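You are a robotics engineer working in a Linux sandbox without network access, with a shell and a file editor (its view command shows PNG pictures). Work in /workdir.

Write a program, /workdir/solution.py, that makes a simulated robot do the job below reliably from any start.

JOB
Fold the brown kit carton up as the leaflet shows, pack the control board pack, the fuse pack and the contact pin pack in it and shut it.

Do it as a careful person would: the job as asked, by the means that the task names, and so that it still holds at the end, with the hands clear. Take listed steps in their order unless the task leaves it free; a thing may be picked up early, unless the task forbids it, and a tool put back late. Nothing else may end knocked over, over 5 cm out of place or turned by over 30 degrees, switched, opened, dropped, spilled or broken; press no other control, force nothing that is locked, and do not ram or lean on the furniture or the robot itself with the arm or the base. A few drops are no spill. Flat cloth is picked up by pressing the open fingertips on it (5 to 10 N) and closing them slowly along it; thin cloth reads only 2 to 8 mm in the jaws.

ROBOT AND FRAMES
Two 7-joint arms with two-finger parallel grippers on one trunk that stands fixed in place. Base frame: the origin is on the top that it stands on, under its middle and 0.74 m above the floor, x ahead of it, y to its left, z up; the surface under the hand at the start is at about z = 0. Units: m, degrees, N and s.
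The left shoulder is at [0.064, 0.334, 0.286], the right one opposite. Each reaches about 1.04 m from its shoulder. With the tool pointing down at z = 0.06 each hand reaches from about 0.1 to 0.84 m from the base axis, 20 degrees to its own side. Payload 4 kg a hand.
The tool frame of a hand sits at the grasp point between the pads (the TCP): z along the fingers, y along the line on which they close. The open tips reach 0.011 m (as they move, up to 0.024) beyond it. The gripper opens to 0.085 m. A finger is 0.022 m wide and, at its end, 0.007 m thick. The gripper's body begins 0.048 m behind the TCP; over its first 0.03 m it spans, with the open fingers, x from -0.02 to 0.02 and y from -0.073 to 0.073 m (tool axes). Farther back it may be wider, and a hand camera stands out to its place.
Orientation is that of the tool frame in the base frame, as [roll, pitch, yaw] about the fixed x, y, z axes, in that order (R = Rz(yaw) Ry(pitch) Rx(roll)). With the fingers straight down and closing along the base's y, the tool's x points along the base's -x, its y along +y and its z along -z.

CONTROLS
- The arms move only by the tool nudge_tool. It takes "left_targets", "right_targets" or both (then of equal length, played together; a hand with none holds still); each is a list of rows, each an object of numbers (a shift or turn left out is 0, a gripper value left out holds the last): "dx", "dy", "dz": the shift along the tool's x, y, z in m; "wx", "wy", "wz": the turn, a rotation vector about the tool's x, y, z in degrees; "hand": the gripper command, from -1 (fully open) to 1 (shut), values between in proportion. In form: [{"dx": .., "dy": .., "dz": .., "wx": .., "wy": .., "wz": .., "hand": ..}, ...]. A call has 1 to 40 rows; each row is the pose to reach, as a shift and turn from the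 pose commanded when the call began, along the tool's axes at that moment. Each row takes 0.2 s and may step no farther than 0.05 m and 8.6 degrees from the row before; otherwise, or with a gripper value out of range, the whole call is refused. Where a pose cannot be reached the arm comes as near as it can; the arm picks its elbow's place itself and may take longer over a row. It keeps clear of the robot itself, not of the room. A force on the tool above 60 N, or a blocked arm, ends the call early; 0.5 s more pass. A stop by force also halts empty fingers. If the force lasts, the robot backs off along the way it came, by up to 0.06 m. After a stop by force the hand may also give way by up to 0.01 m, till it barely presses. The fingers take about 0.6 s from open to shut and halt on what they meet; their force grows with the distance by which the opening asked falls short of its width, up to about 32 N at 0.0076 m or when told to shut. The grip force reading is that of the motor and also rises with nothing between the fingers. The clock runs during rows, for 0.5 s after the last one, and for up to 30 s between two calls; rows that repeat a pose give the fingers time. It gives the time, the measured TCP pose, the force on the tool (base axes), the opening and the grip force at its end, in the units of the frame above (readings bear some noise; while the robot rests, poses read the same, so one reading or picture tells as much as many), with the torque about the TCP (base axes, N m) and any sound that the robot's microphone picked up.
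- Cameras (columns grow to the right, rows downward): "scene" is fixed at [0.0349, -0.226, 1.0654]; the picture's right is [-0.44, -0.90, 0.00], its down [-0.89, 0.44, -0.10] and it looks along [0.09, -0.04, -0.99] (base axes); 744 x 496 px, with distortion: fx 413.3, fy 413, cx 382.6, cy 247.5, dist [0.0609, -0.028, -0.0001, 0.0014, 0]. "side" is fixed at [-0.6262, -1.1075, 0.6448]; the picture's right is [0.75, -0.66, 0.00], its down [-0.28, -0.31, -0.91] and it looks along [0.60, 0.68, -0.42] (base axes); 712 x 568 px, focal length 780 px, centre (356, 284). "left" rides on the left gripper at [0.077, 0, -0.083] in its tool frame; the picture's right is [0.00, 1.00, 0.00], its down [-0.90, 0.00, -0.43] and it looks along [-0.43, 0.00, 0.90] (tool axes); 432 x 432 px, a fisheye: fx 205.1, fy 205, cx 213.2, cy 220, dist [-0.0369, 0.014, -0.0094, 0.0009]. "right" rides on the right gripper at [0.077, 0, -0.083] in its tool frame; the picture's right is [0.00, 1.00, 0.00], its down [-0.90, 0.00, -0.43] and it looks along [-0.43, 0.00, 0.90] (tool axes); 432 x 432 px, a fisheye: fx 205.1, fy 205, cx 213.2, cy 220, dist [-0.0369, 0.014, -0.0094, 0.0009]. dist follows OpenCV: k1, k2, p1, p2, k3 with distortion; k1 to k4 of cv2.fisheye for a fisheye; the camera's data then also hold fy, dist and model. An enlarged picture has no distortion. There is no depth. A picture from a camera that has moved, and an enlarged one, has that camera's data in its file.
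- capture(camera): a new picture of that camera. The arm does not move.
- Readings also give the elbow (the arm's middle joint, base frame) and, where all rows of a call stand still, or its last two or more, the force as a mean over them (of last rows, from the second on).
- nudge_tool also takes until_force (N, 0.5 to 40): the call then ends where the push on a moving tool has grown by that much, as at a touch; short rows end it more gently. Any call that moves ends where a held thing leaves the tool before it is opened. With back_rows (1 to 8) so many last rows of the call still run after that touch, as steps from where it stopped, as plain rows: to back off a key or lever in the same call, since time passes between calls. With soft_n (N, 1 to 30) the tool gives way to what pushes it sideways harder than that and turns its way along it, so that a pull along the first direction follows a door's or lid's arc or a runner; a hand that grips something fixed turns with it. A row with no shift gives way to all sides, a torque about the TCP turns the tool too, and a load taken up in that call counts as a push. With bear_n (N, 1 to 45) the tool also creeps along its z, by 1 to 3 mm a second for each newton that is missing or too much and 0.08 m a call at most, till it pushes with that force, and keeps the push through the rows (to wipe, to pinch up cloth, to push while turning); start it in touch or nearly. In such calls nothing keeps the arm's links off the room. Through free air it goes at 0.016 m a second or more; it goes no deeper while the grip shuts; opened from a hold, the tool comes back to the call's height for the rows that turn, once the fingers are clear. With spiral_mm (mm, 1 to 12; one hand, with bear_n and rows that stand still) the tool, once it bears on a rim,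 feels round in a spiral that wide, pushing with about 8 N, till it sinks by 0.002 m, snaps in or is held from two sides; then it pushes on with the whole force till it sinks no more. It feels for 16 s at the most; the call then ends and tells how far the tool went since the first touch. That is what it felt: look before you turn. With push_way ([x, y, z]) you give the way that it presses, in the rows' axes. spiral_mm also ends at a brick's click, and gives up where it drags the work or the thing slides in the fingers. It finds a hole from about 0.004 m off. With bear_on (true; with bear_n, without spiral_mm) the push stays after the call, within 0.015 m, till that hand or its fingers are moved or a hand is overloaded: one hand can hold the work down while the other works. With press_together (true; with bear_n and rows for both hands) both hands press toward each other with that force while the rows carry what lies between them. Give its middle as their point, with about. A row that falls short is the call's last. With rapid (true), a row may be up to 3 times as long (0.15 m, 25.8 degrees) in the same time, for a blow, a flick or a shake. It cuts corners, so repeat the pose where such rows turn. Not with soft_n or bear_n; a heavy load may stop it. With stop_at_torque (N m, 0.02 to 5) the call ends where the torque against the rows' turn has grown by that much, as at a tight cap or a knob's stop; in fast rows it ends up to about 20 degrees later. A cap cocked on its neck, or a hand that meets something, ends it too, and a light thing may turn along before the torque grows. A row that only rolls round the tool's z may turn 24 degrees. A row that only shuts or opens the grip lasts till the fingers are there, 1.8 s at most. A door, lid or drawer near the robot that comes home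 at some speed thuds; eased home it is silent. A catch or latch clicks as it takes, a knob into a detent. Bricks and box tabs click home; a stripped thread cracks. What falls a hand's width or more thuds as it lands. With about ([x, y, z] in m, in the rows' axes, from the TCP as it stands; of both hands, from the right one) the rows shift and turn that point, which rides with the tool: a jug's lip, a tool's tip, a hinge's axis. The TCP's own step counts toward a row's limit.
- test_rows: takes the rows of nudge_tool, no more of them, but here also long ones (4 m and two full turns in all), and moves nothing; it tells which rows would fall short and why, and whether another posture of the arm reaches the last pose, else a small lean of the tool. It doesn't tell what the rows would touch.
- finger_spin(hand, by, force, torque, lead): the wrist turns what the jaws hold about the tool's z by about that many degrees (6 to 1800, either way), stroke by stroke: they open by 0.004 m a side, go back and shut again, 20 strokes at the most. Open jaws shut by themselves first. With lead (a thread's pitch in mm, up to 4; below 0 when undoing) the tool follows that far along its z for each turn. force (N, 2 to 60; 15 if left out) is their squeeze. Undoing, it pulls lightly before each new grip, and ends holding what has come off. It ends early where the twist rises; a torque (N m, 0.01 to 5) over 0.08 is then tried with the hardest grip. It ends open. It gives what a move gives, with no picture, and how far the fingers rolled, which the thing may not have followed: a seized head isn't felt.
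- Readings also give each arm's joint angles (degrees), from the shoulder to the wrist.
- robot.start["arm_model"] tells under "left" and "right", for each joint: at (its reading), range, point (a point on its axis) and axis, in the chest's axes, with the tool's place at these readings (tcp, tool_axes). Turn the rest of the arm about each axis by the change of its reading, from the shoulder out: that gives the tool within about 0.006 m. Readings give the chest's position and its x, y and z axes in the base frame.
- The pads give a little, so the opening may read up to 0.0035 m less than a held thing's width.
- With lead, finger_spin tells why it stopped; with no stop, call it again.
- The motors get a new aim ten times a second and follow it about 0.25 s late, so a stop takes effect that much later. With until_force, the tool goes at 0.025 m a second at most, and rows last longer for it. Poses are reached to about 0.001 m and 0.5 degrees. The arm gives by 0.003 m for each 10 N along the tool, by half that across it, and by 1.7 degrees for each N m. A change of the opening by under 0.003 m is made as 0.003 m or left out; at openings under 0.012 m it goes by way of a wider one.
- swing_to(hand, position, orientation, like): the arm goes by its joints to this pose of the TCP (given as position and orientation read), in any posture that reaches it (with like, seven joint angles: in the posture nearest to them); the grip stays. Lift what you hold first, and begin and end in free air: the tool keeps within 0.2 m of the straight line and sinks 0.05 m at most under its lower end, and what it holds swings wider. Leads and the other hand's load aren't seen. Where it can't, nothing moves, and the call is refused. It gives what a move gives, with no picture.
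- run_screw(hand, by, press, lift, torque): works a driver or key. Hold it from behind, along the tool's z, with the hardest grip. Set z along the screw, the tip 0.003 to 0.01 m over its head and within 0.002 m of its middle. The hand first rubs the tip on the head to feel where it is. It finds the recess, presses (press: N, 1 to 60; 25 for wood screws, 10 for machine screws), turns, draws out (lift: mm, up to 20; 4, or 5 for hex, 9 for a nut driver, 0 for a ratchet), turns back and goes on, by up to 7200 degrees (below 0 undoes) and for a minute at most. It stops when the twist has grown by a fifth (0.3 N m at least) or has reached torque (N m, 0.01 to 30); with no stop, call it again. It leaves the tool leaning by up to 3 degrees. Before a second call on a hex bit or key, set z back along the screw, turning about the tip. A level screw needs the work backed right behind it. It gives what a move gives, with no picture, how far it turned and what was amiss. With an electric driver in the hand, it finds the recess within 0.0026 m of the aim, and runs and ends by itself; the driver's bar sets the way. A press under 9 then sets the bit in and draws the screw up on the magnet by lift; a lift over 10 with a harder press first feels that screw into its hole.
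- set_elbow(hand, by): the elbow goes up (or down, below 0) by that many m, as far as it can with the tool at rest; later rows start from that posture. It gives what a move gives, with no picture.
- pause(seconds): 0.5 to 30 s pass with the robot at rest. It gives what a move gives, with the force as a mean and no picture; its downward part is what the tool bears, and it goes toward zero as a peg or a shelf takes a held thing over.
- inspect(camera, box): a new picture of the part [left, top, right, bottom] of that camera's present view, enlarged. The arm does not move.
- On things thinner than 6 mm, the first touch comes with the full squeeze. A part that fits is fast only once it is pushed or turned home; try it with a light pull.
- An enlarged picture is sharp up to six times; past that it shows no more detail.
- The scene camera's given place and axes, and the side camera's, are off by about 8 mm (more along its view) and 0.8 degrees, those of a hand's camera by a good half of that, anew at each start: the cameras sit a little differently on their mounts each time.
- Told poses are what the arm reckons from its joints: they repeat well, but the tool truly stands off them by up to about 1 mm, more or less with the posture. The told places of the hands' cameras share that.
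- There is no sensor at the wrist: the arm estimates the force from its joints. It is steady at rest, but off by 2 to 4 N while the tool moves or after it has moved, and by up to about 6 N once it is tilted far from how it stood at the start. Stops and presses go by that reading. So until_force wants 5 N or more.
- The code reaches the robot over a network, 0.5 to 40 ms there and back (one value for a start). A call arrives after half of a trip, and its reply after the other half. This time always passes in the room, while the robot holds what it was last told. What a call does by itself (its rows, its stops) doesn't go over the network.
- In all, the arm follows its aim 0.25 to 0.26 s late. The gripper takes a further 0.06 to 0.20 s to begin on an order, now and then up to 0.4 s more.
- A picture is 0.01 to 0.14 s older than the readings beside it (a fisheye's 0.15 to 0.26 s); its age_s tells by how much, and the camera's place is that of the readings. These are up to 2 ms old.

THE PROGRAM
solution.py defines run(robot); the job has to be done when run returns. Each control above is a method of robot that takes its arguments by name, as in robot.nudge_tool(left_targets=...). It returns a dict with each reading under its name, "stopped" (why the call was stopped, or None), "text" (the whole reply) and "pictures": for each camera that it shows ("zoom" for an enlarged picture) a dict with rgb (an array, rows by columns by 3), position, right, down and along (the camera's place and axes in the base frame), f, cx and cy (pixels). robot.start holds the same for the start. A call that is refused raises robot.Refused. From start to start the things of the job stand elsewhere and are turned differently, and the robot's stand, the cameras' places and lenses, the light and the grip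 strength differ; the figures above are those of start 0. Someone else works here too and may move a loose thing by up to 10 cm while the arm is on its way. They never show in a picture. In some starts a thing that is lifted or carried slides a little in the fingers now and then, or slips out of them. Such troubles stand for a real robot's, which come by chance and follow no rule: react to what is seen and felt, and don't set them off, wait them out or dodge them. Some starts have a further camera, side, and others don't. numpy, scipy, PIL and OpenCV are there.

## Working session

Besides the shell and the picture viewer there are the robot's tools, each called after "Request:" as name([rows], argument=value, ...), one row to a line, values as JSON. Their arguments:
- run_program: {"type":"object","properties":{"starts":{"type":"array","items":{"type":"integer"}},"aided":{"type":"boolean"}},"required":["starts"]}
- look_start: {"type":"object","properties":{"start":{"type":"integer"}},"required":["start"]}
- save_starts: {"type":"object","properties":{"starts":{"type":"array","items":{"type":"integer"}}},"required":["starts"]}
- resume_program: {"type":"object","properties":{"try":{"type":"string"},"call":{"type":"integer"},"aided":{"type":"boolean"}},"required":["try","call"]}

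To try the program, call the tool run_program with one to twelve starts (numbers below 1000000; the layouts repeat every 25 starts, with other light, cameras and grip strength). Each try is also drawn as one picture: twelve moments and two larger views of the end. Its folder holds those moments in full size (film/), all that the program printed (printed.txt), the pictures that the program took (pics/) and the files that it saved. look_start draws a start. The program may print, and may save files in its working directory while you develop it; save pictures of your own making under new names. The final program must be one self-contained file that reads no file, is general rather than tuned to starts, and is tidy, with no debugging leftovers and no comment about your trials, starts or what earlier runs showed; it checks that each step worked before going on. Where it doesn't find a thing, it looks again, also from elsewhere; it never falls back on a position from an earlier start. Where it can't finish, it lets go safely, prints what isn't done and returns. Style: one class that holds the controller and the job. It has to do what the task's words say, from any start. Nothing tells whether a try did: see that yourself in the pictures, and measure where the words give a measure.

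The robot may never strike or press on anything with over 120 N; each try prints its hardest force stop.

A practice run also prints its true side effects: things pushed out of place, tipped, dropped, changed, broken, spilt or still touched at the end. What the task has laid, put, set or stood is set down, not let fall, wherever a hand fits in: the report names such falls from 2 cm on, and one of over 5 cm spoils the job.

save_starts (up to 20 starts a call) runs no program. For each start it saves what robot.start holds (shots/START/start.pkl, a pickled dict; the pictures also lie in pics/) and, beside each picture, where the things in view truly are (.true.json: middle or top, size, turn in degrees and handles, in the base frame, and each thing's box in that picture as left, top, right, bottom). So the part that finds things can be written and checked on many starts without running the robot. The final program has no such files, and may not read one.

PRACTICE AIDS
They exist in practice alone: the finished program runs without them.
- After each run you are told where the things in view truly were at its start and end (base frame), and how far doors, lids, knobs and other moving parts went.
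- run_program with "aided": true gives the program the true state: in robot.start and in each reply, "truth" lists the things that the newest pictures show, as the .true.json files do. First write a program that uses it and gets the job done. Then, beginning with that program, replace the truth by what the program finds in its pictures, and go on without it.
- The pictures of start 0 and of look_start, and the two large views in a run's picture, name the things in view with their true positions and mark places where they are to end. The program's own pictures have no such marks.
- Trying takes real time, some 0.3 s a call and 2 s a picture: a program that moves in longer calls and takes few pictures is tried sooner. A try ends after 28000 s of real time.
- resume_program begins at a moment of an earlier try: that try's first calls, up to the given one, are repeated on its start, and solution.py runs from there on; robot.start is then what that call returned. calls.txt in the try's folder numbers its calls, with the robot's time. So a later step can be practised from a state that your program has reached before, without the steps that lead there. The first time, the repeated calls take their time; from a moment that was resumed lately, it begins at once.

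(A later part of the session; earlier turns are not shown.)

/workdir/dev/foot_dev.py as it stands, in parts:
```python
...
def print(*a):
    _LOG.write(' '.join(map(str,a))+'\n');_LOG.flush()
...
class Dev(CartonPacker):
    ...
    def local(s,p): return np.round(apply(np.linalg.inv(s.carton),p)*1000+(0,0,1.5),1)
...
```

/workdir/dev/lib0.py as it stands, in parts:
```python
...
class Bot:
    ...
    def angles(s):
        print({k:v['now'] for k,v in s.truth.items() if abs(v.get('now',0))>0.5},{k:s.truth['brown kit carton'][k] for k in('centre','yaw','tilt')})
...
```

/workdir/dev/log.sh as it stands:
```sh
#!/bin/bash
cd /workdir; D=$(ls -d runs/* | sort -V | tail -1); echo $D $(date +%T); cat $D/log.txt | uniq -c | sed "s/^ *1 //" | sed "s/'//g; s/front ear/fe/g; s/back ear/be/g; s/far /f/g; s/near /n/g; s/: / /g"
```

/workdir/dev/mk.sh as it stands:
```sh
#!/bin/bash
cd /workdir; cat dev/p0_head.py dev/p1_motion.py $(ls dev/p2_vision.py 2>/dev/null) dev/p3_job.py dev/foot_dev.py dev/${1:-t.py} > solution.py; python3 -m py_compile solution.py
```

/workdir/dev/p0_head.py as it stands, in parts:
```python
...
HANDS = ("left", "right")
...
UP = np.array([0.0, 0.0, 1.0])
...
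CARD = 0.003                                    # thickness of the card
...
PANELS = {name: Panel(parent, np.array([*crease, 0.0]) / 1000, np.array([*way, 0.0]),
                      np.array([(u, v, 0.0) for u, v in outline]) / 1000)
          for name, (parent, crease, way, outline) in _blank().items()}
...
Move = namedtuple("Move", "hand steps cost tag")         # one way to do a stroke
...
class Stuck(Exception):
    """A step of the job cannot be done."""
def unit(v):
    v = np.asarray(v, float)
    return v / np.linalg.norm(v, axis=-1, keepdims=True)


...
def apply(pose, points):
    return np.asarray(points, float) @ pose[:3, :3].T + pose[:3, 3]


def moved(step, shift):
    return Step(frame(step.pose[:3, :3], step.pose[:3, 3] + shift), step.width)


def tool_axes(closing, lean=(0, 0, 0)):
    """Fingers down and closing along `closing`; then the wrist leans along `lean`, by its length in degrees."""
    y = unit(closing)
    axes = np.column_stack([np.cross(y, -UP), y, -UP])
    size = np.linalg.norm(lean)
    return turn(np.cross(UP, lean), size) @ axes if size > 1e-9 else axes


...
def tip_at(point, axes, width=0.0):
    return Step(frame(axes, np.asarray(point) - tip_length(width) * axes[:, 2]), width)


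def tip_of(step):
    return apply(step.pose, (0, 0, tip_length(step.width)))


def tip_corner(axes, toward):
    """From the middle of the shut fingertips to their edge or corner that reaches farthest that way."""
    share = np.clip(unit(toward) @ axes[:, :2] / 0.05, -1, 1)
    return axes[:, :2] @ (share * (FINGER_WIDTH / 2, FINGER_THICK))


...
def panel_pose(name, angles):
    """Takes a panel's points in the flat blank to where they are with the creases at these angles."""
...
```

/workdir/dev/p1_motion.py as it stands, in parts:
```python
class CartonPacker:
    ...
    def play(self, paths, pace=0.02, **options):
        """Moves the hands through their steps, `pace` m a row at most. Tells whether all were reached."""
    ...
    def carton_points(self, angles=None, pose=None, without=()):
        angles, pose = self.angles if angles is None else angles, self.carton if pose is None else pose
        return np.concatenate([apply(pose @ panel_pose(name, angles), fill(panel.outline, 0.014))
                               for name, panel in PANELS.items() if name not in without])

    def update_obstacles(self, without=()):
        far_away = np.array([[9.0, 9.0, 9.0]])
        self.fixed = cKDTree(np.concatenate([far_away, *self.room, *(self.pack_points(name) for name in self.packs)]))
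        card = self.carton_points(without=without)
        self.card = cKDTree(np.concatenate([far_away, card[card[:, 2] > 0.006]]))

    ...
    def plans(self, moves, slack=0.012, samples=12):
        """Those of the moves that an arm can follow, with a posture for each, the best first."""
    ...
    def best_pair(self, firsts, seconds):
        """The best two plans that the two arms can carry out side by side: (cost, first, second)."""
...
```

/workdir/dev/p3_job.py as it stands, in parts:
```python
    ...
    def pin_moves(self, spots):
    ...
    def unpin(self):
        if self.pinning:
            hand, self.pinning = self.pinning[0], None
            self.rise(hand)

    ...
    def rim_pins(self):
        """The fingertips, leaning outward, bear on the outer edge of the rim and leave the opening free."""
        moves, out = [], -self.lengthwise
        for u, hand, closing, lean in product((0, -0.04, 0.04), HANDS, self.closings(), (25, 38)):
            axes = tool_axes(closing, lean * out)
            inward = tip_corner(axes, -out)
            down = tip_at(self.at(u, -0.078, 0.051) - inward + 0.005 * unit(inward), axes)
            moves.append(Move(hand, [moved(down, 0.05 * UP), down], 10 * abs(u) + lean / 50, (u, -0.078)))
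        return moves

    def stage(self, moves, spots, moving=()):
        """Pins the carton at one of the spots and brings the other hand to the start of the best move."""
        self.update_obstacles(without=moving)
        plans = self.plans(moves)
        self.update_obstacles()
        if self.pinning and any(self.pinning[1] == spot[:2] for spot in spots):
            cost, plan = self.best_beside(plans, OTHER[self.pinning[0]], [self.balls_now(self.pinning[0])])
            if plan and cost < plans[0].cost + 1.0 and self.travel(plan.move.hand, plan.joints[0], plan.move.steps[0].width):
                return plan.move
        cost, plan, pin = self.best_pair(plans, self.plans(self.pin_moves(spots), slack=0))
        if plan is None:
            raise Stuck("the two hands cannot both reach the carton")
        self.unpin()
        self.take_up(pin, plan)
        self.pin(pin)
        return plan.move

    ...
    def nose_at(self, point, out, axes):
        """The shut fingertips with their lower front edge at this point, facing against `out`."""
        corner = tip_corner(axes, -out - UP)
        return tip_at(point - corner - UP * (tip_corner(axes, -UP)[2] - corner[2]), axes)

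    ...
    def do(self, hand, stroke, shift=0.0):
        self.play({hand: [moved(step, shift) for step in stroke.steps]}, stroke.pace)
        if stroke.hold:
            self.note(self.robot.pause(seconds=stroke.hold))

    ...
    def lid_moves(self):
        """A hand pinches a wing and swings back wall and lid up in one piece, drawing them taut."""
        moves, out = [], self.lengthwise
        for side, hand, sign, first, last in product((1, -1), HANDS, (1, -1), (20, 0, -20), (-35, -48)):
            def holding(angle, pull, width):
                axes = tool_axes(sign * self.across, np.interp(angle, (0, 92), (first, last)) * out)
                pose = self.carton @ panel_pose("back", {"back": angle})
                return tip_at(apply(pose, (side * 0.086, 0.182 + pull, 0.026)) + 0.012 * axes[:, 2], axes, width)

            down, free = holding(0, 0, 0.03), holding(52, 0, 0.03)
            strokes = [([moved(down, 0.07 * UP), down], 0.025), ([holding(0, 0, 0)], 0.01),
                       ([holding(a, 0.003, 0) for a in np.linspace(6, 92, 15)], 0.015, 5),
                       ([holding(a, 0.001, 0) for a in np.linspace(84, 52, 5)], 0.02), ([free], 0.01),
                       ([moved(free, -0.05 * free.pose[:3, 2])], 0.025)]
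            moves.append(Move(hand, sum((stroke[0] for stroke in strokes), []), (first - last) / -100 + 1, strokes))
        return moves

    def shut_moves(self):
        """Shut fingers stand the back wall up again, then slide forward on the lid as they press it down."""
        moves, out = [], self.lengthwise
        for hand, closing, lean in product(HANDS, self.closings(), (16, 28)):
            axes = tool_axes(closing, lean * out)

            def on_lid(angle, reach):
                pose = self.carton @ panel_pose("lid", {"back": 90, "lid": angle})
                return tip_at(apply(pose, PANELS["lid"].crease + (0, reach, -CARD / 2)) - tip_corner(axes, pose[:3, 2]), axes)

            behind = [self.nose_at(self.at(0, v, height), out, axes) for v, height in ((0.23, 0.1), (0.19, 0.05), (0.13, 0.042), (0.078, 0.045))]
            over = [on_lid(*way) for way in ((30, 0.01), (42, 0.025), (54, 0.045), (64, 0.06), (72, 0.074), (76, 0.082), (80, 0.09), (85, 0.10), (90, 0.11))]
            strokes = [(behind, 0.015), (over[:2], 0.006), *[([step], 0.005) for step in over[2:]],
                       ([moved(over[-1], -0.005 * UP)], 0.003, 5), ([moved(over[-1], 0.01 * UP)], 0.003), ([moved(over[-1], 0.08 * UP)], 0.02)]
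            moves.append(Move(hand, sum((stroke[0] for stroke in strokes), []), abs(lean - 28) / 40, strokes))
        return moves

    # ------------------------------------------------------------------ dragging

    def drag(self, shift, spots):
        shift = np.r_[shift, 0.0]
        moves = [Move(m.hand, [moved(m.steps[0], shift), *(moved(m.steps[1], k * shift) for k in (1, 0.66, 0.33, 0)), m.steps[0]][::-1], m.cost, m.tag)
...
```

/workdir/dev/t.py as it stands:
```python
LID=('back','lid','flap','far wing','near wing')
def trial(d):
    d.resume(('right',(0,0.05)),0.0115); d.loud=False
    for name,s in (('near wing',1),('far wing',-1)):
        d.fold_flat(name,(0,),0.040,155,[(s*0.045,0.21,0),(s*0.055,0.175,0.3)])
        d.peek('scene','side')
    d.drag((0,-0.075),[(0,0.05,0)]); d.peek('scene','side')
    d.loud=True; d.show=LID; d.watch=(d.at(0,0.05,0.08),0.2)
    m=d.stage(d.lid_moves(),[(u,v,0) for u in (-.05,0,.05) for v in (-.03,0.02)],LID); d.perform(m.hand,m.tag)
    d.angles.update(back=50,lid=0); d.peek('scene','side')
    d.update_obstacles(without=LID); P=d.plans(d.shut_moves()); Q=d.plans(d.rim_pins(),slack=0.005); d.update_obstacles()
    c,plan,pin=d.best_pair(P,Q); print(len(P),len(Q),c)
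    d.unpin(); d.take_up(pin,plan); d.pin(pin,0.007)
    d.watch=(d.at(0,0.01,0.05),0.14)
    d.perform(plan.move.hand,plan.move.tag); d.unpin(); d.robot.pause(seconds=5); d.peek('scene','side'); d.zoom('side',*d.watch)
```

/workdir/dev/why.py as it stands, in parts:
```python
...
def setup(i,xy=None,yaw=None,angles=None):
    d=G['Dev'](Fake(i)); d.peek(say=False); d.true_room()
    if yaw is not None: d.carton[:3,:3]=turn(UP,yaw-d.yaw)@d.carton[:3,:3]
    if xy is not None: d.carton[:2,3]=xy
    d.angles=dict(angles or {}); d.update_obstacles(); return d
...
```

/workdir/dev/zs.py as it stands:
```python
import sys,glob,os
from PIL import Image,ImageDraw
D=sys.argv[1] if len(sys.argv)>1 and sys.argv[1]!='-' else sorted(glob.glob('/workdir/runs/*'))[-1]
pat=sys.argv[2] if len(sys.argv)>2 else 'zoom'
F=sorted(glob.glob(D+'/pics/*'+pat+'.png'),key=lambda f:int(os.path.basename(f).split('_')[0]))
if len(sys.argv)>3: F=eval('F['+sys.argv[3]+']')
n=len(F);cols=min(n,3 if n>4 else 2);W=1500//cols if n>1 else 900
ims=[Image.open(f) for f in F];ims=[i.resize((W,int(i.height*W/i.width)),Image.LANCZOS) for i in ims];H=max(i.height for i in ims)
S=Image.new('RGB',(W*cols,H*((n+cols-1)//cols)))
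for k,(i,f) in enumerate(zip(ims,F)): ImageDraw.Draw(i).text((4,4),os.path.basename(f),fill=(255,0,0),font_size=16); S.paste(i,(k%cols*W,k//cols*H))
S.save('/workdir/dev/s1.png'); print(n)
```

View /workdir/dev/s1.png

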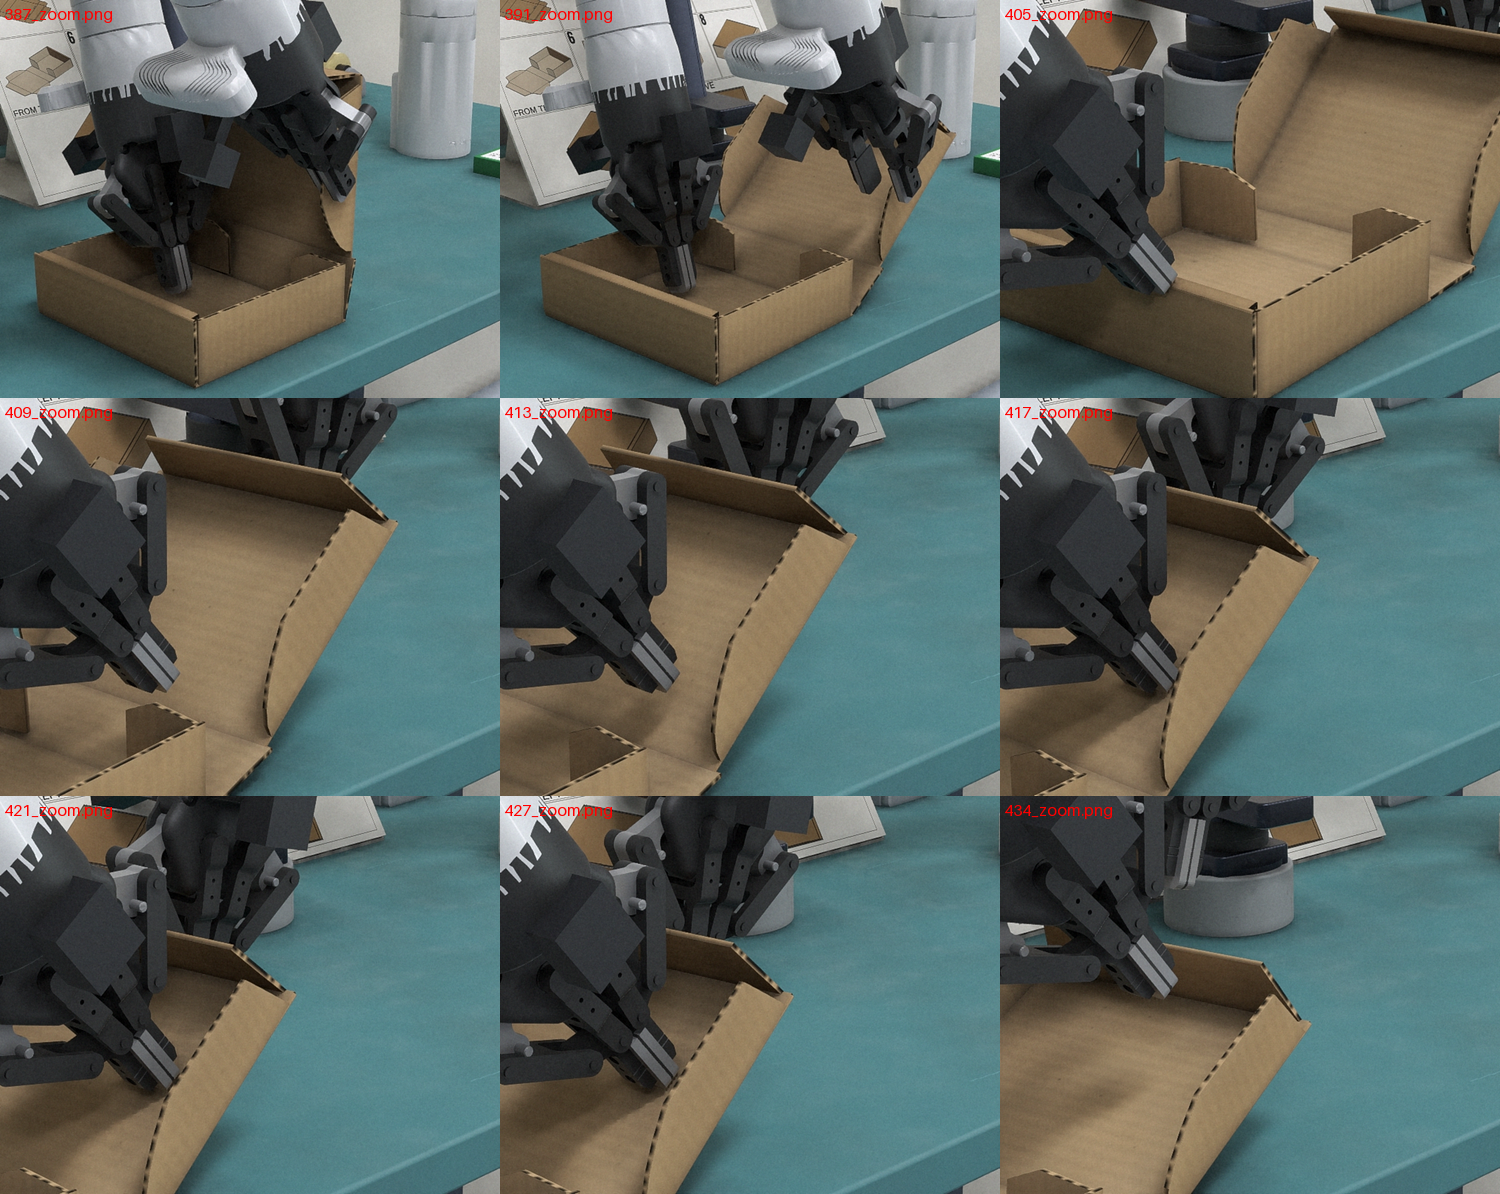

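```bash
cd /workdir; python3 - <<'E'
p='dev/p3_job.py'; s=open(p).read()
s=s.replace('''        for side, hand, sign, first, last in product((1, -1), HANDS, (1, -1), (20, 0, -20), (-35, -48)):
            def holding(angle, pull, width):
                axes = tool_axes(sign * self.across, np.interp(angle, (0, 92), (first, last)) * out)''','''        for side, hand, sign, first in product((1, -1), HANDS, (1, -1), (50, 40, 30)):
            def holding(angle, pull, width):
                axes = tool_axes(sign * self.across, (first - angle) * out)''')
s=s.replace("holding(0, 0, 0.03), holding(52, 0, 0.03)","holding(0, 0, 0.03), holding(46, 0, 0.03)").replace("holding(a, 0.003, 0) for a in np.linspace(6, 92, 15)","holding(a, 0.002, 0) for a in np.linspace(6, 93, 15)").replace("np.linspace(84, 52, 5)","np.linspace(84, 46, 6)").replace("(first - last) / -100 + 1, strokes","0, strokes")
a=s.index("    def shut_moves("); b=s.index("    # ------------------------------------------------------------------ dragging")
s=s[:a]+'''    def shut_moves(self):
        """Shut fingers carry the lid over. They draw it forward all the way, which keeps the back wall up."""
        moves, out = [], self.lengthwise

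        def on_lid(back, lid, reach):
            pose = self.carton @ panel_pose("lid", {"back": back, "lid": lid})
            return apply(pose, PANELS["lid"].crease + (0, reach, -CARD / 2)), pose[:3, 2]

        for hand, sign, lean in product(HANDS, (1, -1), (4, 16)):
            axes = tool_axes(sign * self.across, lean * out)
            rising = [self.nose_at(on_lid(back, lid, 0.1446)[0] - below * UP, out, axes)
                      for back, lid, below in np.linspace((self.angles["back"] - 10, self.angles["lid"], 0.038), (84, 8, 0.028), 7)]
            over = [tip_at(point - tip_corner(axes, push), axes) for point, push in (on_lid(90, *way) for way in (
                (15, 0.116), (25, 0.116), (35, 0.117), (45, 0.118), (52, 0.119), (59, 0.12), (66, 0.12), (72, 0.12), (76, 0.12), (80, 0.12), (85, 0.12), (90, 0.12)))]
            start = moved(rising[0], 0.012 * out)
            strokes = [([moved(start, 0.06 * UP), start], 0.025), (rising, 0.012), (over[:3], 0.012), *[([step], 0.006) for step in over[3:]],
                       ([moved(over[-1], -0.005 * UP)], 0.003, 5), ([moved(over[-1], 0.01 * UP)], 0.003), ([moved(over[-1], 0.08 * UP)], 0.01)]
            moves.append(Move(hand, sum((stroke[0] for stroke in strokes), []), lean / 40, strokes))
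        return moves

'''+s[b:]
s=s.replace('''        self.play({hand: [moved(step, shift) for step in stroke.steps]}, stroke.pace)
''','''        if not self.play({hand: [moved(step, shift) for step in stroke.steps]}, stroke.pace):
            raise Stuck("a hand was stopped on its way")
''')
open(p,'w').write(s)
E
dev/mk.sh; cat > /tmp/w.py <<'E'
import sys; sys.path.insert(0,'/workdir/dev')
from why import *
A={'far side':89,'near side':89,'front':90,'rim':80,'inner':99,'flap':95,'far wing':87,'near wing':87,**{e+' '+k+' ear':88 for e in('far','near') for k in('front','back')}}
for xc,yc in ((.256,-0.02),(.256,-0.126),(.256,-0.2),(.2,-0.13),(.3,-0.1)):
  d=setup(5,(xc,yc),6,A); d.packs={}; d.room=[]; d.update_obstacles(without=LID)
  P=d.plans(d.lid_moves()); d.update_obstacles()
  for Q in (d.plans(d.pin_moves([(u,v,0) for u in (-.05,0,.05) for v in (-.03,0.02)]),slack=0),):
    c,p,q=d.best_pair(P,Q); print(xc,yc,len(P),len(Q),round(c,2),p and (p.move.hand,d.local(tip_of(p.move.steps[1])),p.move.cost,q.move.tag,q.move.steps[0].pose[:3,2].round(2)))
  d.angles.update(back=42,lid=0);d.update_obstacles(without=LID); P=d.plans(d.shut_moves()); Q=d.plans(d.rim_pins(),slack=0.005); c,p,q=d.best_pair(P,Q); print('   ',len(P),len(Q),c,p and (p.move.hand,p.move.cost,q.move.tag,q.move.cost))
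E
python3 /tmp/w.py
```

```text
0.256 -0.02 5 1544 4.96 ('right', array([ 86. , 176. ,  17.1]), 0, (-0.05, -0.03), array([ 0.39, -0.31, -0.87]))
    10 90 inf None
0.256 -0.126 17 1421 3.57 ('right', array([ 86. , 176. ,  17.1]), 0, (-0.05, -0.03), array([ 0.39, -0.31, -0.87]))
    17 45 inf None
0.256 -0.2 18 1237 5.84 ('right', array([ 86. , 176. ,  17.1]), 0, (-0.05, 0.02), array([ 0.05, -0.5 , -0.87]))
    18 36 inf None
0.2 -0.13 5 1283 inf None
    5 30 inf None
0.3 -0.1 23 1518 4.52 ('right', array([ 86. , 176. ,  17.1]), 0, (-0.05, -0.03), array([ 0.39, -0.31, -0.87]))
    16 79 inf None
```

```bash
cd /workdir; python3 - <<'E'
p='dev/p3_job.py'; s=open(p).read()
s=s.replace('''        for hand, sign, lean in product(HANDS, (1, -1), (4, 16)):
            axes = tool_axes(sign * self.across, lean * out)
            rising = [self.nose_at(on_lid(back, lid, 0.1446)[0] - below * UP, out, axes)''','''        for hand, sign, lean in product(HANDS, (1, -1), (16, 24, 32)):
            def pressing(angle):
                axes = tool_axes(sign * self.across, np.interp(angle, (10, 70), (4, lean)) * out)
                point, push = on_lid(90, angle, 0.115)
                return tip_at(point - tip_corner(axes, push), axes)

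            axes = tool_axes(sign * self.across, 4 * out)
            rising = [self.nose_at(on_lid(back, lid, 0.1446)[0] - below * UP, out, axes)''')
a=s.index("            over = [tip_at(point - tip_corner(axes, push), axes) for"); b=s.index("            start = moved(rising[0]")
s=s[:a]+"            over = [pressing(angle) for angle in (15, 25, 35, 45, 52, 59, 66, 72, 76, 80, 85, 90)]\n"+s[b:]
open(p,'w').write(s)
E
dev/mk.sh; python3 /tmp/w.py | grep '^  '
```

```text
    15 90 inf None
    33 45 5.074938114055996 ('left', 0.8, (0.04, -0.078), 1.1600000000000001)
    36 36 3.645005585761859 ('left', 0.8, (0.04, -0.078), 1.1600000000000001)
    18 30 inf None
    33 79 4.131072417147106 ('left', 0.8, (0.04, -0.078), 1.1600000000000001)
```

Request:
resume_program(try="runs/046_start5", call=249, aided=true)

```text
start 5: the program ran to its end; ended at 616 s after 71 calls; force stops 0; side effects: none; picture: runs/053_start5/film.png
truly, at the start (base frame, m): brown kit carton middle [0.224, -0.134, 0.002], turned -3.0 degrees; control board pack middle [0.197, 0.263, 0.01], turned 39.0 degrees; brown kit carton inside top [0.224, -0.132, 0.003], turned -3.0 degrees; fuse pack middle [0.318, 0.268, 0.009], turned -61.0 degrees; contact pin pack middle [0.278, -0.442, 0.009], turned 5.0 degrees; brown kit carton right lid wing middle [0.34, 0.059, 0.002], turned to 0.0 degrees (shut 90.0, open 0.0); brown kit carton right back ear middle [0.344, -0.04, 0.002], turned to 0.0 degrees (shut 90.0, open 0.0); brown kit carton right front ear middle [0.333, -0.243, 0.002], turned to -0.0 degrees (shut 90.0, open 0.0); brown kit carton right side middle [0.339, -0.14, 0.002], turned to 0.0 degrees (shut 90.0, open 0.0); brown kit carton lid middle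 [0.234, 0.062, 0.002], turned to 0.0 degrees (shut 90.0, open 0.0); brown kit carton back wall middle [0.229, -0.034, 0.002], turned to -0.0 degrees (shut 90.0, open 0.0); brown kit carton lid flap middle [0.239, 0.153, 0.002], turned to 0.0 degrees (shut 90.0, open 0.0); brown kit carton inner wall middle [0.215, -0.289, 0.002], turned to 0.0 degrees (shut 90.0, open 0.0); brown kit carton wall top middle [0.217, -0.262, 0.002], turned to -0.0 degrees (shut 90.0, open 0.0); brown kit carton front wall middle [0.218, -0.235, 0.002], turned to -0.0 degrees (shut 90.0, open 0.0); brown kit carton left lid wing middle [0.129, 0.071, 0.002], turned to 0.0 degrees (shut 90.0, open 0.0)
truly, at the end (base frame, m): brown kit carton middle [0.259, -0.2, 0.002], turned 6.0 degrees; control board pack middle [0.197, 0.314, 0.01], turned 4.0 degrees; brown kit carton inside top [0.259, -0.198, 0.003], turned 6.0 degrees; fuse pack middle [0.332, 0.285, 0.009], turned -63.0 degrees; contact pin pack middle [0.278, -0.442, 0.009], turned 5.0 degrees; brown kit carton left back ear middle [0.186, -0.13, 0.026], turned to 82.9 degrees (shut 90.0, open 0.0); brown kit carton right back ear middle [0.316, -0.116, 0.026], turned to 82.9 degrees (shut 90.0, open 0.0); brown kit carton back wall middle [0.248, -0.099, 0.002], turned to 0.0 degrees (shut 90.0, open 0.0); brown kit carton left side middle [0.168, -0.209, 0.026], turned to 88.7 degrees (shut 90.0, open 0.0); brown kit carton right side middle [0.351, -0.19, 0.026], turned to 88.7 degrees (shut 90.0, open 0.0); brown kit carton wall top middle [0.267, -0.273, 0.05], turned to 79.8 degrees (shut 90.0, open 0.0); brown kit carton inner wall middle [0.267, -0.269, 0.027], turned to 99.2 degrees (shut 90.0, open 0.0); brown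 kit carton front wall middle [0.268, -0.276, 0.026], turned to 89.5 degrees (shut 90.0, open 0.0); brown kit carton lid middle [0.238, -0.004, 0.002], turned to -0.0 degrees (shut 90.0, open 0.0); brown kit carton left lid wing middle [0.151, -0.011, 0.02], turned to 87.9 degrees (shut 90.0, open 0.0); brown kit carton right lid wing middle [0.325, 0.008, 0.02], turned to 87.8 degrees (shut 90.0, open 0.0)
truly, parts that move: brown kit carton right lid wing turns from 90 (shut) to 0 (open) degrees: 0 at the start, 0 to 148.9 on the way, 87.8 at the end; brown kit carton right back ear turns from 90 (shut) to 0 (open) degrees: 0 at the start, 0 to 83.2 on the way, 82.9 at the end; brown kit carton right front ear turns from 90 (shut) to 0 (open) degrees: -0 at the start, -0 to -0 on the way, -0 at the end; brown kit carton right side turns from 90 (shut) to 0 (open) degrees: 0 at the start, 0 to 88.8 on the way, 88.7 at the end; brown kit carton lid turns from 90 (shut) to 0 (open) degrees: 0 at the start, -0.2 to 0.2 on the way, -0 at the end; brown kit carton back wall turns from 90 (shut) to 0 (open) degrees: -0 at the start, -0.2 to 0.2 on the way, 0 at the end; brown kit carton lid flap turns from 90 (shut) to 0 (open) degrees: 0 at the start, 0 to 94.1 on the way, 94 at the end; brown kit carton inner wall turns from 90 (shut) to 0 (open) degrees: 0 at the start, 0 to 99.2 on the way, 99.2 at the end
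```

```bash
cd /workdir; dev/log.sh | cut -c1-150 | tail -50; python3 dev/zs.py - zoom -12:
```

```text
runs/053_start5 12:47:57
#4 t502 TRUE [ 0.256 -0.126] 6.1 {front 89.5, rim 80.0, inner 99.0, flap 94.1, fside 88.8, fbe 83.2, nside 88.7, nfe 89.6, nbe 83.1}
#10 stage right [-0.24, -0.0, -0.97, -0.0, 1.0, -0.0] [ 64.  31. -15. 108.  -8.  47. 114.] pin (left, (0.055, 0.175)) [-0.5, 0.0, -0.87, 1.0, 0.0, -1.
#20 t541 TRUE [ 0.258  -0.1266] 6.0 {rim 79.9, inner 99.1, flap 94.0, fside 88.7, fbe 83.1, nside 88.7, nbe 83.1, nwing 88.0}
      6   REFUSED swing_to left it found no way there; nothing moved
#30 stage right [0.07, -0.0, -1.0, 0.0, -1.0, 0.0] [ 57.  40.   4.  87.   1.  51. -48.] pin (left, (-0.055, 0.175)) [0.35, 0.35, -0.87, 0.0, -1.0, -0.
#41 t596 TRUE [ 0.258  -0.1266] 6.0 {inner 99.1, flap 94.0, fside 88.7, fbe 83.1, fwing 87.9, nside 88.7, nfe 89.6, nbe 83.0, nwing 88.0}
     12   REFUSED swing_to left it found no way there; nothing moved
#53 t616 TRUE [ 0.2592 -0.1996] 6.1 {front 89.5, rim 79.8, inner 99.2, fside 88.7, fbe 82.9, nside 88.7, nfe 89.6, nbe 82.9, nwing 87.9}
STUCK the two hands cannot both reach the cartonTraceback (most recent call last):
  File "/workdir/dev/zs.py", line 8, in <module>
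    ims=[Image.open(f) for f in F];ims=[i.resize((W,int(i.height*W/i.width)),Image.LANCZOS) for i in ims];H=max(i.height for i in ims)
                                                                                                            ~~~^^^^^^^^^^^^^^^^^^^^^^^
ValueError: max() iterable argument is empty
```

View /workdir/dev/s1.png

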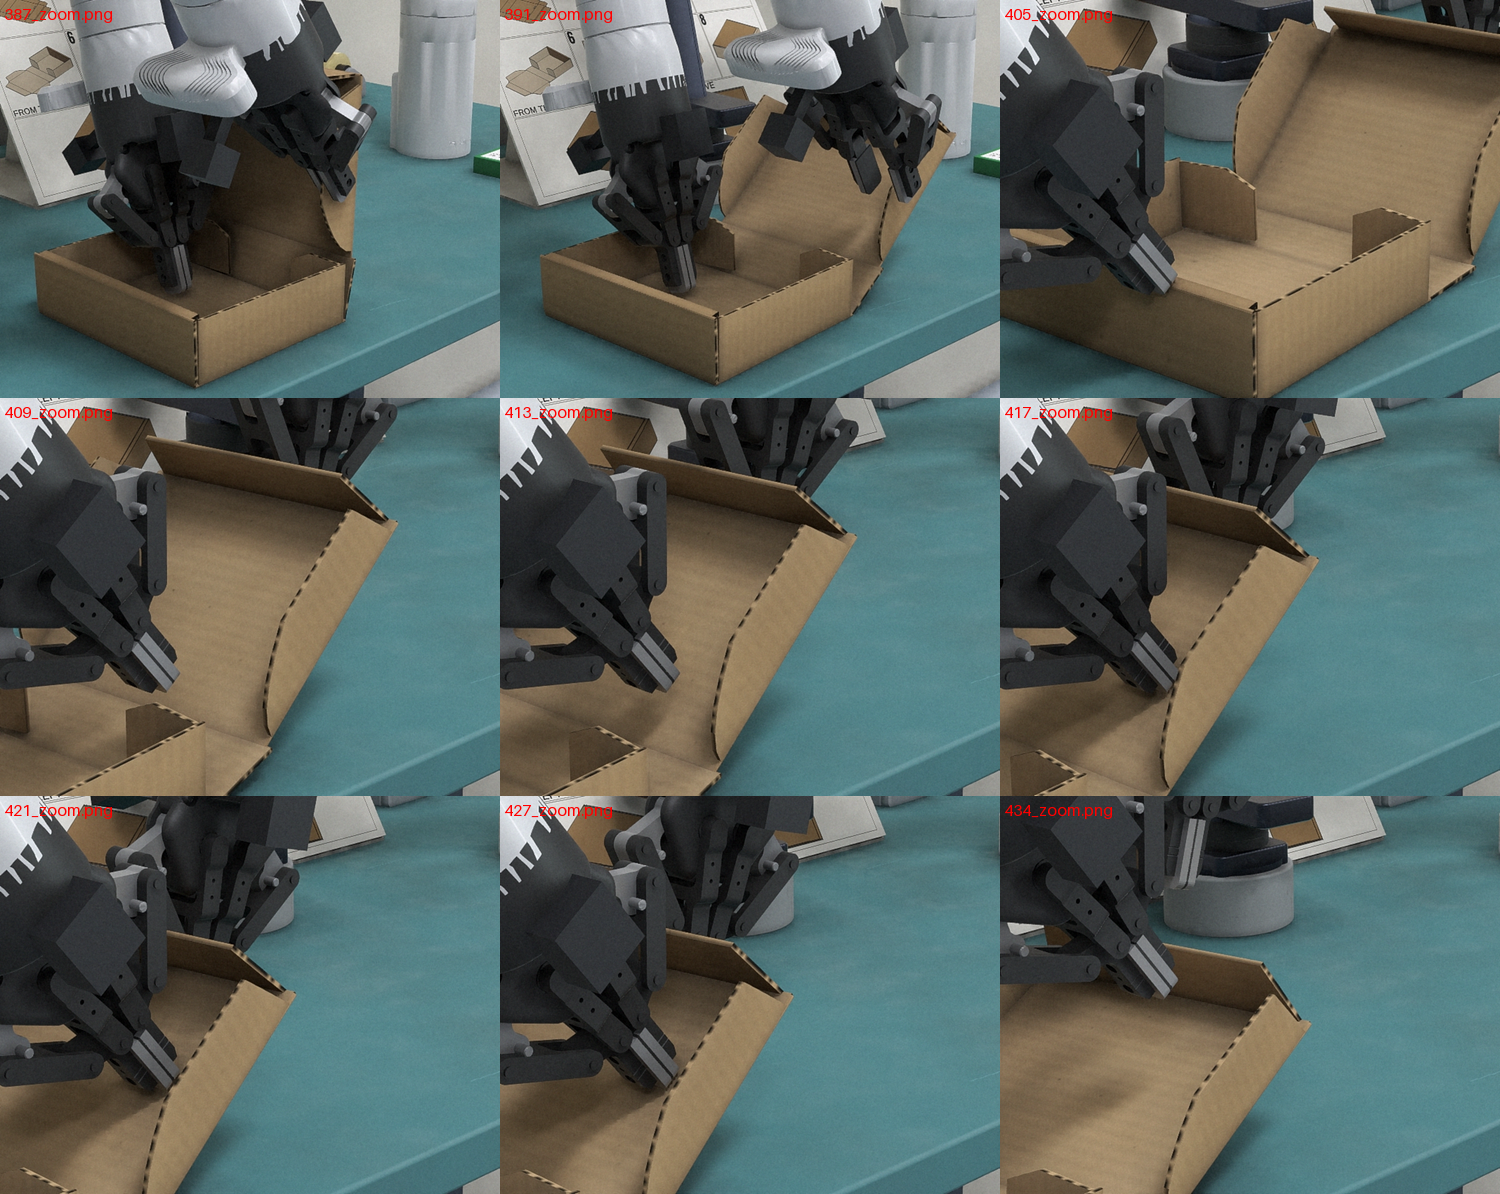

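```bash
cd /workdir; python3 - <<'E'
p='dev/p3_job.py'; s=open(p).read()
s=s.replace('''        for side, hand, sign, first in product((1, -1), HANDS, (1, -1), (50, 40, 30)):
            def holding(angle, pull, width):
                axes = tool_axes(sign * self.across, (first - angle) * out)
                pose = self.carton @ panel_pose("back", {"back": angle})''','''        for side, hand, sign, first in product((1, -1), HANDS, (1, -1), (35, 22, 10)):
            def holding(angle, pull, width):
                axes = tool_axes(sign * self.across, (first - 0.75 * angle) * out)
                pose = self.carton @ panel_pose("lid", {"back": angle, "lid": -0.25 * angle})''')
s=s.replace("holding(a, 0.002, 0) for a in np.linspace(6, 93, 15)","holding(a, 0.001, 0) for a in np.linspace(6, 94, 15)").replace("holding(a, 0.001, 0) for a in np.linspace(84","holding(a, 0, 0) for a in np.linspace(84")
open(p,'w').write(s)
E
dev/mk.sh; python3 /tmp/w.py | grep -v '^  '
```

```text
0.256 -0.02 21 1544 3.06 ('right', array([ 86. , 179.9,  15.7]), 0, (-0.05, 0.02), array([ 0.27,  0.03, -0.96]))
0.256 -0.126 28 1421 3.04 ('right', array([ 86. , 179.9,  15.7]), 0, (-0.05, 0.02), array([ 0.27,  0.03, -0.96]))
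0.256 -0.2 22 1237 3.5 ('right', array([ 86. , 179.9,  15.7]), 0, (-0.05, -0.03), array([ 0.39, -0.31, -0.87]))
0.2 -0.13 11 1283 3.87 ('right', array([ 86. , 175.1,  17.7]), 0, (-0.05, -0.03), array([ 0.39, -0.31, -0.87]))
0.3 -0.1 28 1518 3.21 ('right', array([ 86. , 179.9,  15.7]), 0, (-0.05, -0.03), array([ 0.39, -0.31, -0.87]))
```

Request:
resume_program(try="runs/046_start5", call=249, aided=true)

```text
start 5: the program ran to its end; ended at 678 s after 100 calls; force stops 0; side effects: none; picture: runs/054_start5/film.png
truly, at the start (base frame, m): brown kit carton middle [0.224, -0.134, 0.002], turned -3.0 degrees; control board pack middle [0.197, 0.263, 0.01], turned 39.0 degrees; brown kit carton inside top [0.224, -0.132, 0.003], turned -3.0 degrees; fuse pack middle [0.318, 0.268, 0.009], turned -61.0 degrees; contact pin pack middle [0.278, -0.442, 0.009], turned 5.0 degrees; brown kit carton right lid wing middle [0.34, 0.059, 0.002], turned to 0.0 degrees (shut 90.0, open 0.0); brown kit carton right back ear middle [0.344, -0.04, 0.002], turned to 0.0 degrees (shut 90.0, open 0.0); brown kit carton right front ear middle [0.333, -0.243, 0.002], turned to -0.0 degrees (shut 90.0, open 0.0); brown kit carton right side middle [0.339, -0.14, 0.002], turned to 0.0 degrees (shut 90.0, open 0.0); brown kit carton lid middle [0.234, 0.062, 0.002], turned to 0.0 degrees (shut 90.0, open 0.0); brown kit carton back wall middle [0.229, -0.034, 0.002], turned to -0.0 degrees (shut 90.0, open 0.0); brown kit carton lid flap middle [0.239, 0.153, 0.002], turned to 0.0 degrees (shut 90.0, open 0.0); brown kit carton inner wall middle [0.215, -0.289, 0.002], turned to 0.0 degrees (shut 90.0, open 0.0); brown kit carton wall top middle [0.217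, -0.262, 0.002], turned to -0.0 degrees (shut 90.0, open 0.0); brown kit carton front wall middle [0.218, -0.235, 0.002], turned to -0.0 degrees (shut 90.0, open 0.0); brown kit carton left lid wing middle [0.129, 0.071, 0.002], turned to 0.0 degrees (shut 90.0, open 0.0)
truly, at the end (base frame, m): brown kit carton middle [0.257, -0.201, 0.002], turned 6.0 degrees; control board pack middle [0.197, 0.314, 0.01], turned 4.0 degrees; brown kit carton inside top [0.256, -0.199, 0.003], turned 6.0 degrees; fuse pack middle [0.332, 0.285, 0.009], turned -63.0 degrees; contact pin pack middle [0.278, -0.442, 0.009], turned 5.0 degrees; brown kit carton lid flap middle [0.232, 0.022, 0.123], turned to 93.9 degrees (shut 90.0, open 0.0); brown kit carton wall top middle [0.265, -0.274, 0.05], turned to 79.8 degrees (shut 90.0, open 0.0); brown kit carton right front ear middle [0.327, -0.266, 0.026], turned to 89.6 degrees (shut 90.0, open 0.0); brown kit carton front wall middle [0.265, -0.277, 0.026], turned to 89.5 degrees (shut 90.0, open 0.0); brown kit carton inner wall middle [0.264, -0.27, 0.027], turned to 99.2 degrees (shut 90.0, open 0.0); brown kit carton lid middle [0.237, -0.026, 0.068], turned to -1.7 degrees (shut 90.0, open 0.0); brown kit carton right side middle [0.348, -0.19, 0.026], turned to 88.7 degrees (shut 90.0, open 0.0); brown kit carton right lid wing middle [0.325, -0.023, 0.085], turned to 88.5 degrees (shut 90.0, open 0.0); brown kit carton left lid wing middle [0.151, -0.043, 0.085], turned to 88.4 degrees (shut 90.0, open 0.0); brown kit carton left side middle [0.165, -0.211, 0.026], turned to 88.7 degrees (shut 90.0, open 0.0); brown kit carton right back ear middle [0.313, -0.118, 0.026], turned to 83.6 degrees (shut 90.0, open 0.0)
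truly, parts that move: brown kit carton right lid wing turns from 90 (shut) to 0 (open) degrees: 0 at the start, 0 to 149.9 on the way, 88.5 at the end; brown kit carton right back ear turns from 90 (shut) to 0 (open) degrees: 0 at the start, 0 to 88.6 on the way, 83.6 at the end; brown kit carton right front ear turns from 90 (shut) to 0 (open) degrees: -0 at the start, -0 to 89.6 on the way, 89.6 at the end; brown kit carton right side turns from 90 (shut) to 0 (open) degrees: 0 at the start, 0 to 88.8 on the way, 88.7 at the end; brown kit carton lid turns from 90 (shut) to 0 (open) degrees: 0 at the start, -6.5 to 0.2 on the way, -1.7 at the end; brown kit carton back wall turns from 90 (shut) to 0 (open) degrees: -0 at the start, -0.2 to 78.5 on the way, 35.1 at the end; brown kit carton lid flap turns from 90 (shut) to 0 (open) degrees: 0 at the start, 0 to 94.1 on the way, 93.9 at the end; brown kit carton inner wall turns from 90 (shut) to 0 (open) degrees: 0 at the start, 0 to 99.2 on the way, 99.2 at the end
```

```bash
cd /workdir; dev/log.sh | cut -c1-150 | tail -50; rm dev/s1.png; python3 dev/zs.py - zoom -12:
```

```text
runs/054_start5 12:55:11
#4 t502 TRUE [ 0.256 -0.126] 6.1 {front 89.5, rim 80.0, inner 99.0, flap 94.1, fside 88.8, fbe 83.2, nside 88.7, nfe 89.6, nbe 83.1}
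#10 stage right [-0.24, -0.0, -0.97, -0.0, 1.0, -0.0] [ 64.  31. -16. 108.  -7.  47. 114.] pin (left, (0.055, 0.175)) [-0.5, 0.0, -0.87, 1.0, 0.0, -1.
#20 t541 TRUE [ 0.258  -0.1266] 6.0 {rim 79.9, inner 99.1, flap 94.0, fside 88.7, fbe 83.1, nside 88.7, nbe 83.1, nwing 88.5}
      6   REFUSED swing_to left it found no way there; nothing moved
#29 stage right [0.07, -0.0, -1.0, 0.0, -1.0, 0.0] [ 57.  40.   4.  87.   1.  51. -48.] pin (left, (-0.055, 0.175)) [0.35, 0.35, -0.87, 0.0, -1.0, -0.
#40 t596 TRUE [ 0.257  -0.1263] 6.0 {inner 99.1, flap 94.0, fside 88.7, fbe 83.1, fwing 88.5, nside 88.7, nfe 89.6, nbe 83.0, nwing 88.4}
     12   REFUSED swing_to left it found no way there; nothing moved
#52 t615 TRUE [ 0.2588 -0.199 ] 6.2 {front 89.5, rim 79.8, inner 99.2, fside 88.7, fbe 82.9, nside 88.7, nfe 89.6, nbe 82.9, nwing 88.4}
  #57 t637 l tip [-40.5 -36.2  21.1] lag [-0.2 -0.4 -0.3] F [-2. -0.  1.] w 0.0 
  #58 t639 l tip [-39.7 -36.4   7. ] lag [ 0.5 -0.5 11.5] F [-2.  5. 22.] w 0.0 
#58 stage right [0.0, -0.17, -0.98, 1.0, 0.0, 0.0] [ 34.  39. -33. 100.  30.  59.  15.] pin (left, (-0.05, -0.03)) [0.35, -0.35, -0.87, 0.0, 1.0, -0.0
  #59 t640 r tip [ 85.8 179.8  15.2] lag [-0.2 -0.1 -0.5] F [ 0.  1. -0.] w 0.03 
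      {lid -0.0, flap 94.0, fwing 88.4}
  #61 t641 r tip [ 86.2 179.7  15.6] lag [ 0.2 -0.1 -0. ] F [ 0.  1. -1.] w 0.0027 
      {lid -0.3, flap 94.0, fwing 90.2}
  #63 t645 r tip [ 88.4  79.7 109.4] lag [2.1 0.7 2.1] F [ 4.  1. -6.] w 0.0027 
      {back 78.3, lid -6.5, fwing 88.4}
  #66 t652 r tip [ 84.3 145.9  78. ] lag [-1.5 -1.6 -0.8] F [-1. -5. -6.] w 0.0033 
      {lid -6.4, flap 93.9, fwing 89.6}
  #68 t654 r tip [ 85.6 147.4  79.3] lag [-0.3 -0.   0.4] F [ 1. -0. -1.] w 0.03 
      {lid -2.0, flap 93.9, fwing 88.5}
  #70 t655 r tip [ 85.8 126.5 124.3] lag [-0.2 -0.3 -0.1] F [ 0. -1. -2.] w 0.03 
      {back 35.8, lid -2.0, fwing 88.5}
#73 t655 TRUE [ 0.2565 -0.204 ] 6.2 {front 89.5, rim 79.8, inner 99.2, back 35.8, lid -2.0, ffe 89.6, fbe 83.8, fwing 88.5, nside 88.7, nfe 89.6, nbe 
35 36 3.50105725142664
  #74 t657 l tip [-37.  -30.4  90.1] lag [0.4 0.7 0.1] F [-1. -1.  1.] w 0.0 
  #80 t676 r tip [ 39.7 -79.1  61.2] lag [-0.3  0.4 -0.6] F [ 1. -1. -2.] w 0.0 
  #81 t677 r tip [ 39.5 -79.1  43. ] lag [-0.5  0.5  0.2] F [ 0. -2. -1.] w 0.0 
  #82 t678 r tip [ 40.4 -79.6  90.1] lag [ 0.4 -0.   0.2] F [-0. -2. -2.] w 0.0 
STUCK the fingertip did not come down on the flat card
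6
```

View /workdir/dev/s1.png

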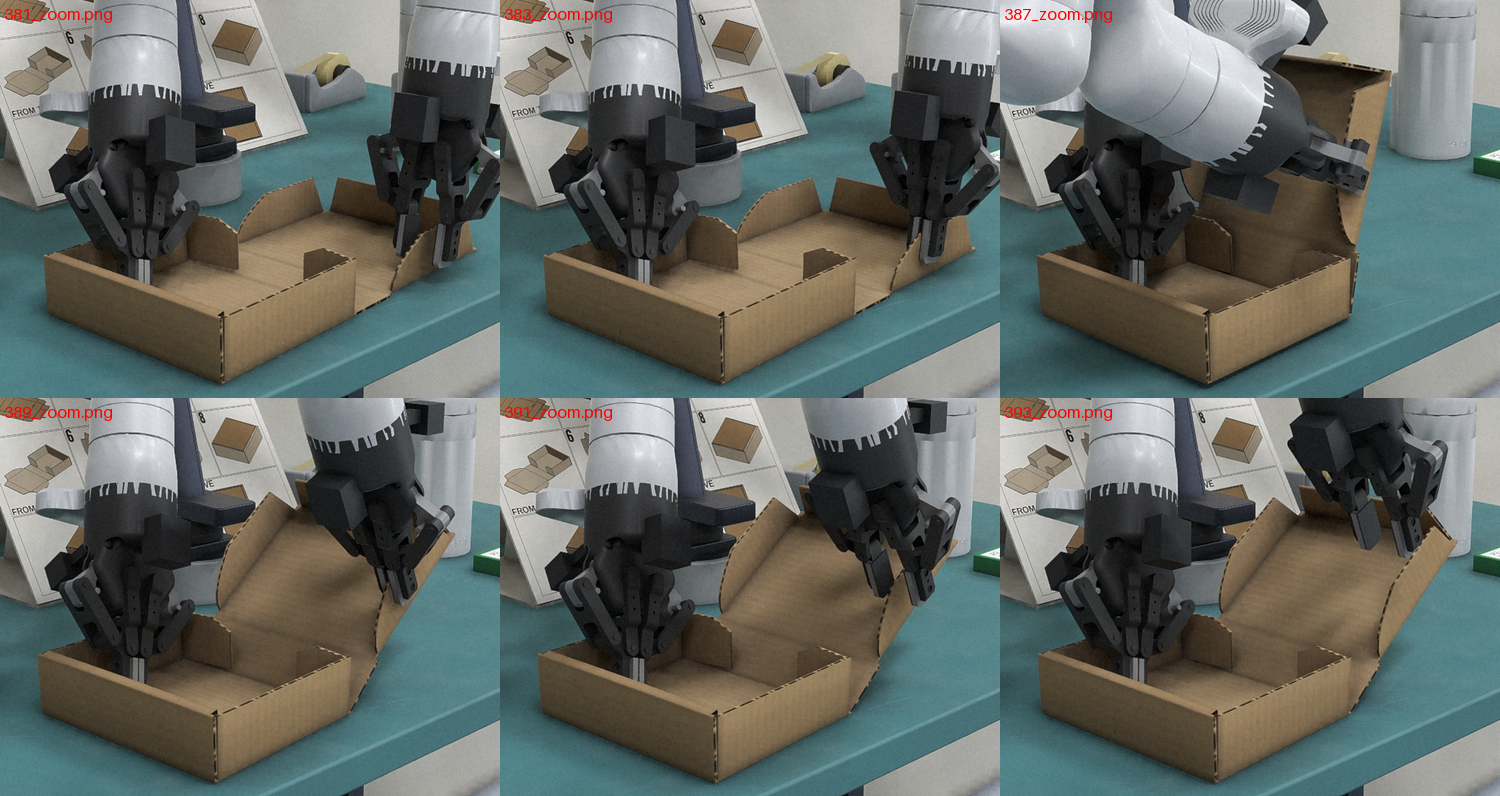

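```bash
cd /workdir; python3 - <<'E'
p='dev/p3_job.py'; s=open(p).read()
s=s.replace('''                pose = self.carton @ panel_pose("lid", {"back": angle, "lid": -0.25 * angle})''','''                pose = self.carton @ panel_pose("lid", {"back": angle, "lid": -0.04 * angle})''')
s=s.replace("holding(a, 0.001, 0) for a in np.linspace(6, 94, 15)","holding(a, 0, 0) for a in np.linspace(6, 95, 15)")
s=s.replace("def stage(self, moves, spots, moving=()):","def stage(self, moves, spots, moving=(), peaks=()):")
s=s.replace('''        plans = self.plans(moves)
        self.update_obstacles()
''','''        plans = self.plans(moves)
        self.update_obstacles(peaks=peaks)
''')
s=s.replace('''        if plan is None:
            raise Stuck("the two hands''','''        self.update_obstacles()
        if plan is None:
            raise Stuck("the two hands''')
s=s.replace("inward + 0.005 * unit(inward), axes)","inward + 0.008 * unit(inward), axes)")
open(p,'w').write(s)
p='dev/p1_motion.py'; s=open(p).read()
s=s.replace("def update_obstacles(self, without=()):","def update_obstacles(self, without=(), peaks=()):").replace("card = self.carton_points(without=without)","card = np.concatenate([self.carton_points({**self.angles, **angles}, without=without) for angles in ({}, *peaks)])")
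open(p,'w').write(s)
p='dev/t.py'; s=open(p).read()
s=s.replace("for v in (-.03,0.02)],LID)","for v in (-.04,-0.01)],LID,[{'back':90},{'back':70}])").replace("d.angles.update(back=50,lid=0); d.peek","d.unpin(); d.angles.update(back=40,lid=0); d.peek")
open(p,'w').write(s)
E
dev/mk.sh; sed -i "s/P=d.plans(d.lid_moves()); d.update_obstacles()/P=d.plans(d.lid_moves()); d.update_obstacles(peaks=[{'back':90},{'back':70}])/; s/(-.03,0.02)/(-.04,-.01)/" /tmp/w.py; python3 /tmp/w.py
```

```text
0.256 -0.02 21 200 5.51 ('left', array([ 86. , 177.5,  16.4]), 0, (-0.05, -0.04), array([-0., -0., -1.]))
    15 90 inf None
0.256 -0.126 27 143 inf None
    33 51 5.208028109511682 ('left', 0.8, (0.04, -0.078), 1.1600000000000001)
0.256 -0.2 23 127 inf None
    36 36 3.7721248948528032 ('left', 0.8, (0.04, -0.078), 1.1600000000000001)
0.2 -0.13 10 107 inf None
    18 30 inf None
0.3 -0.1 28 176 inf None
    33 79 4.248065714468853 ('left', 0.8, (0.04, -0.078), 1.1600000000000001)
```

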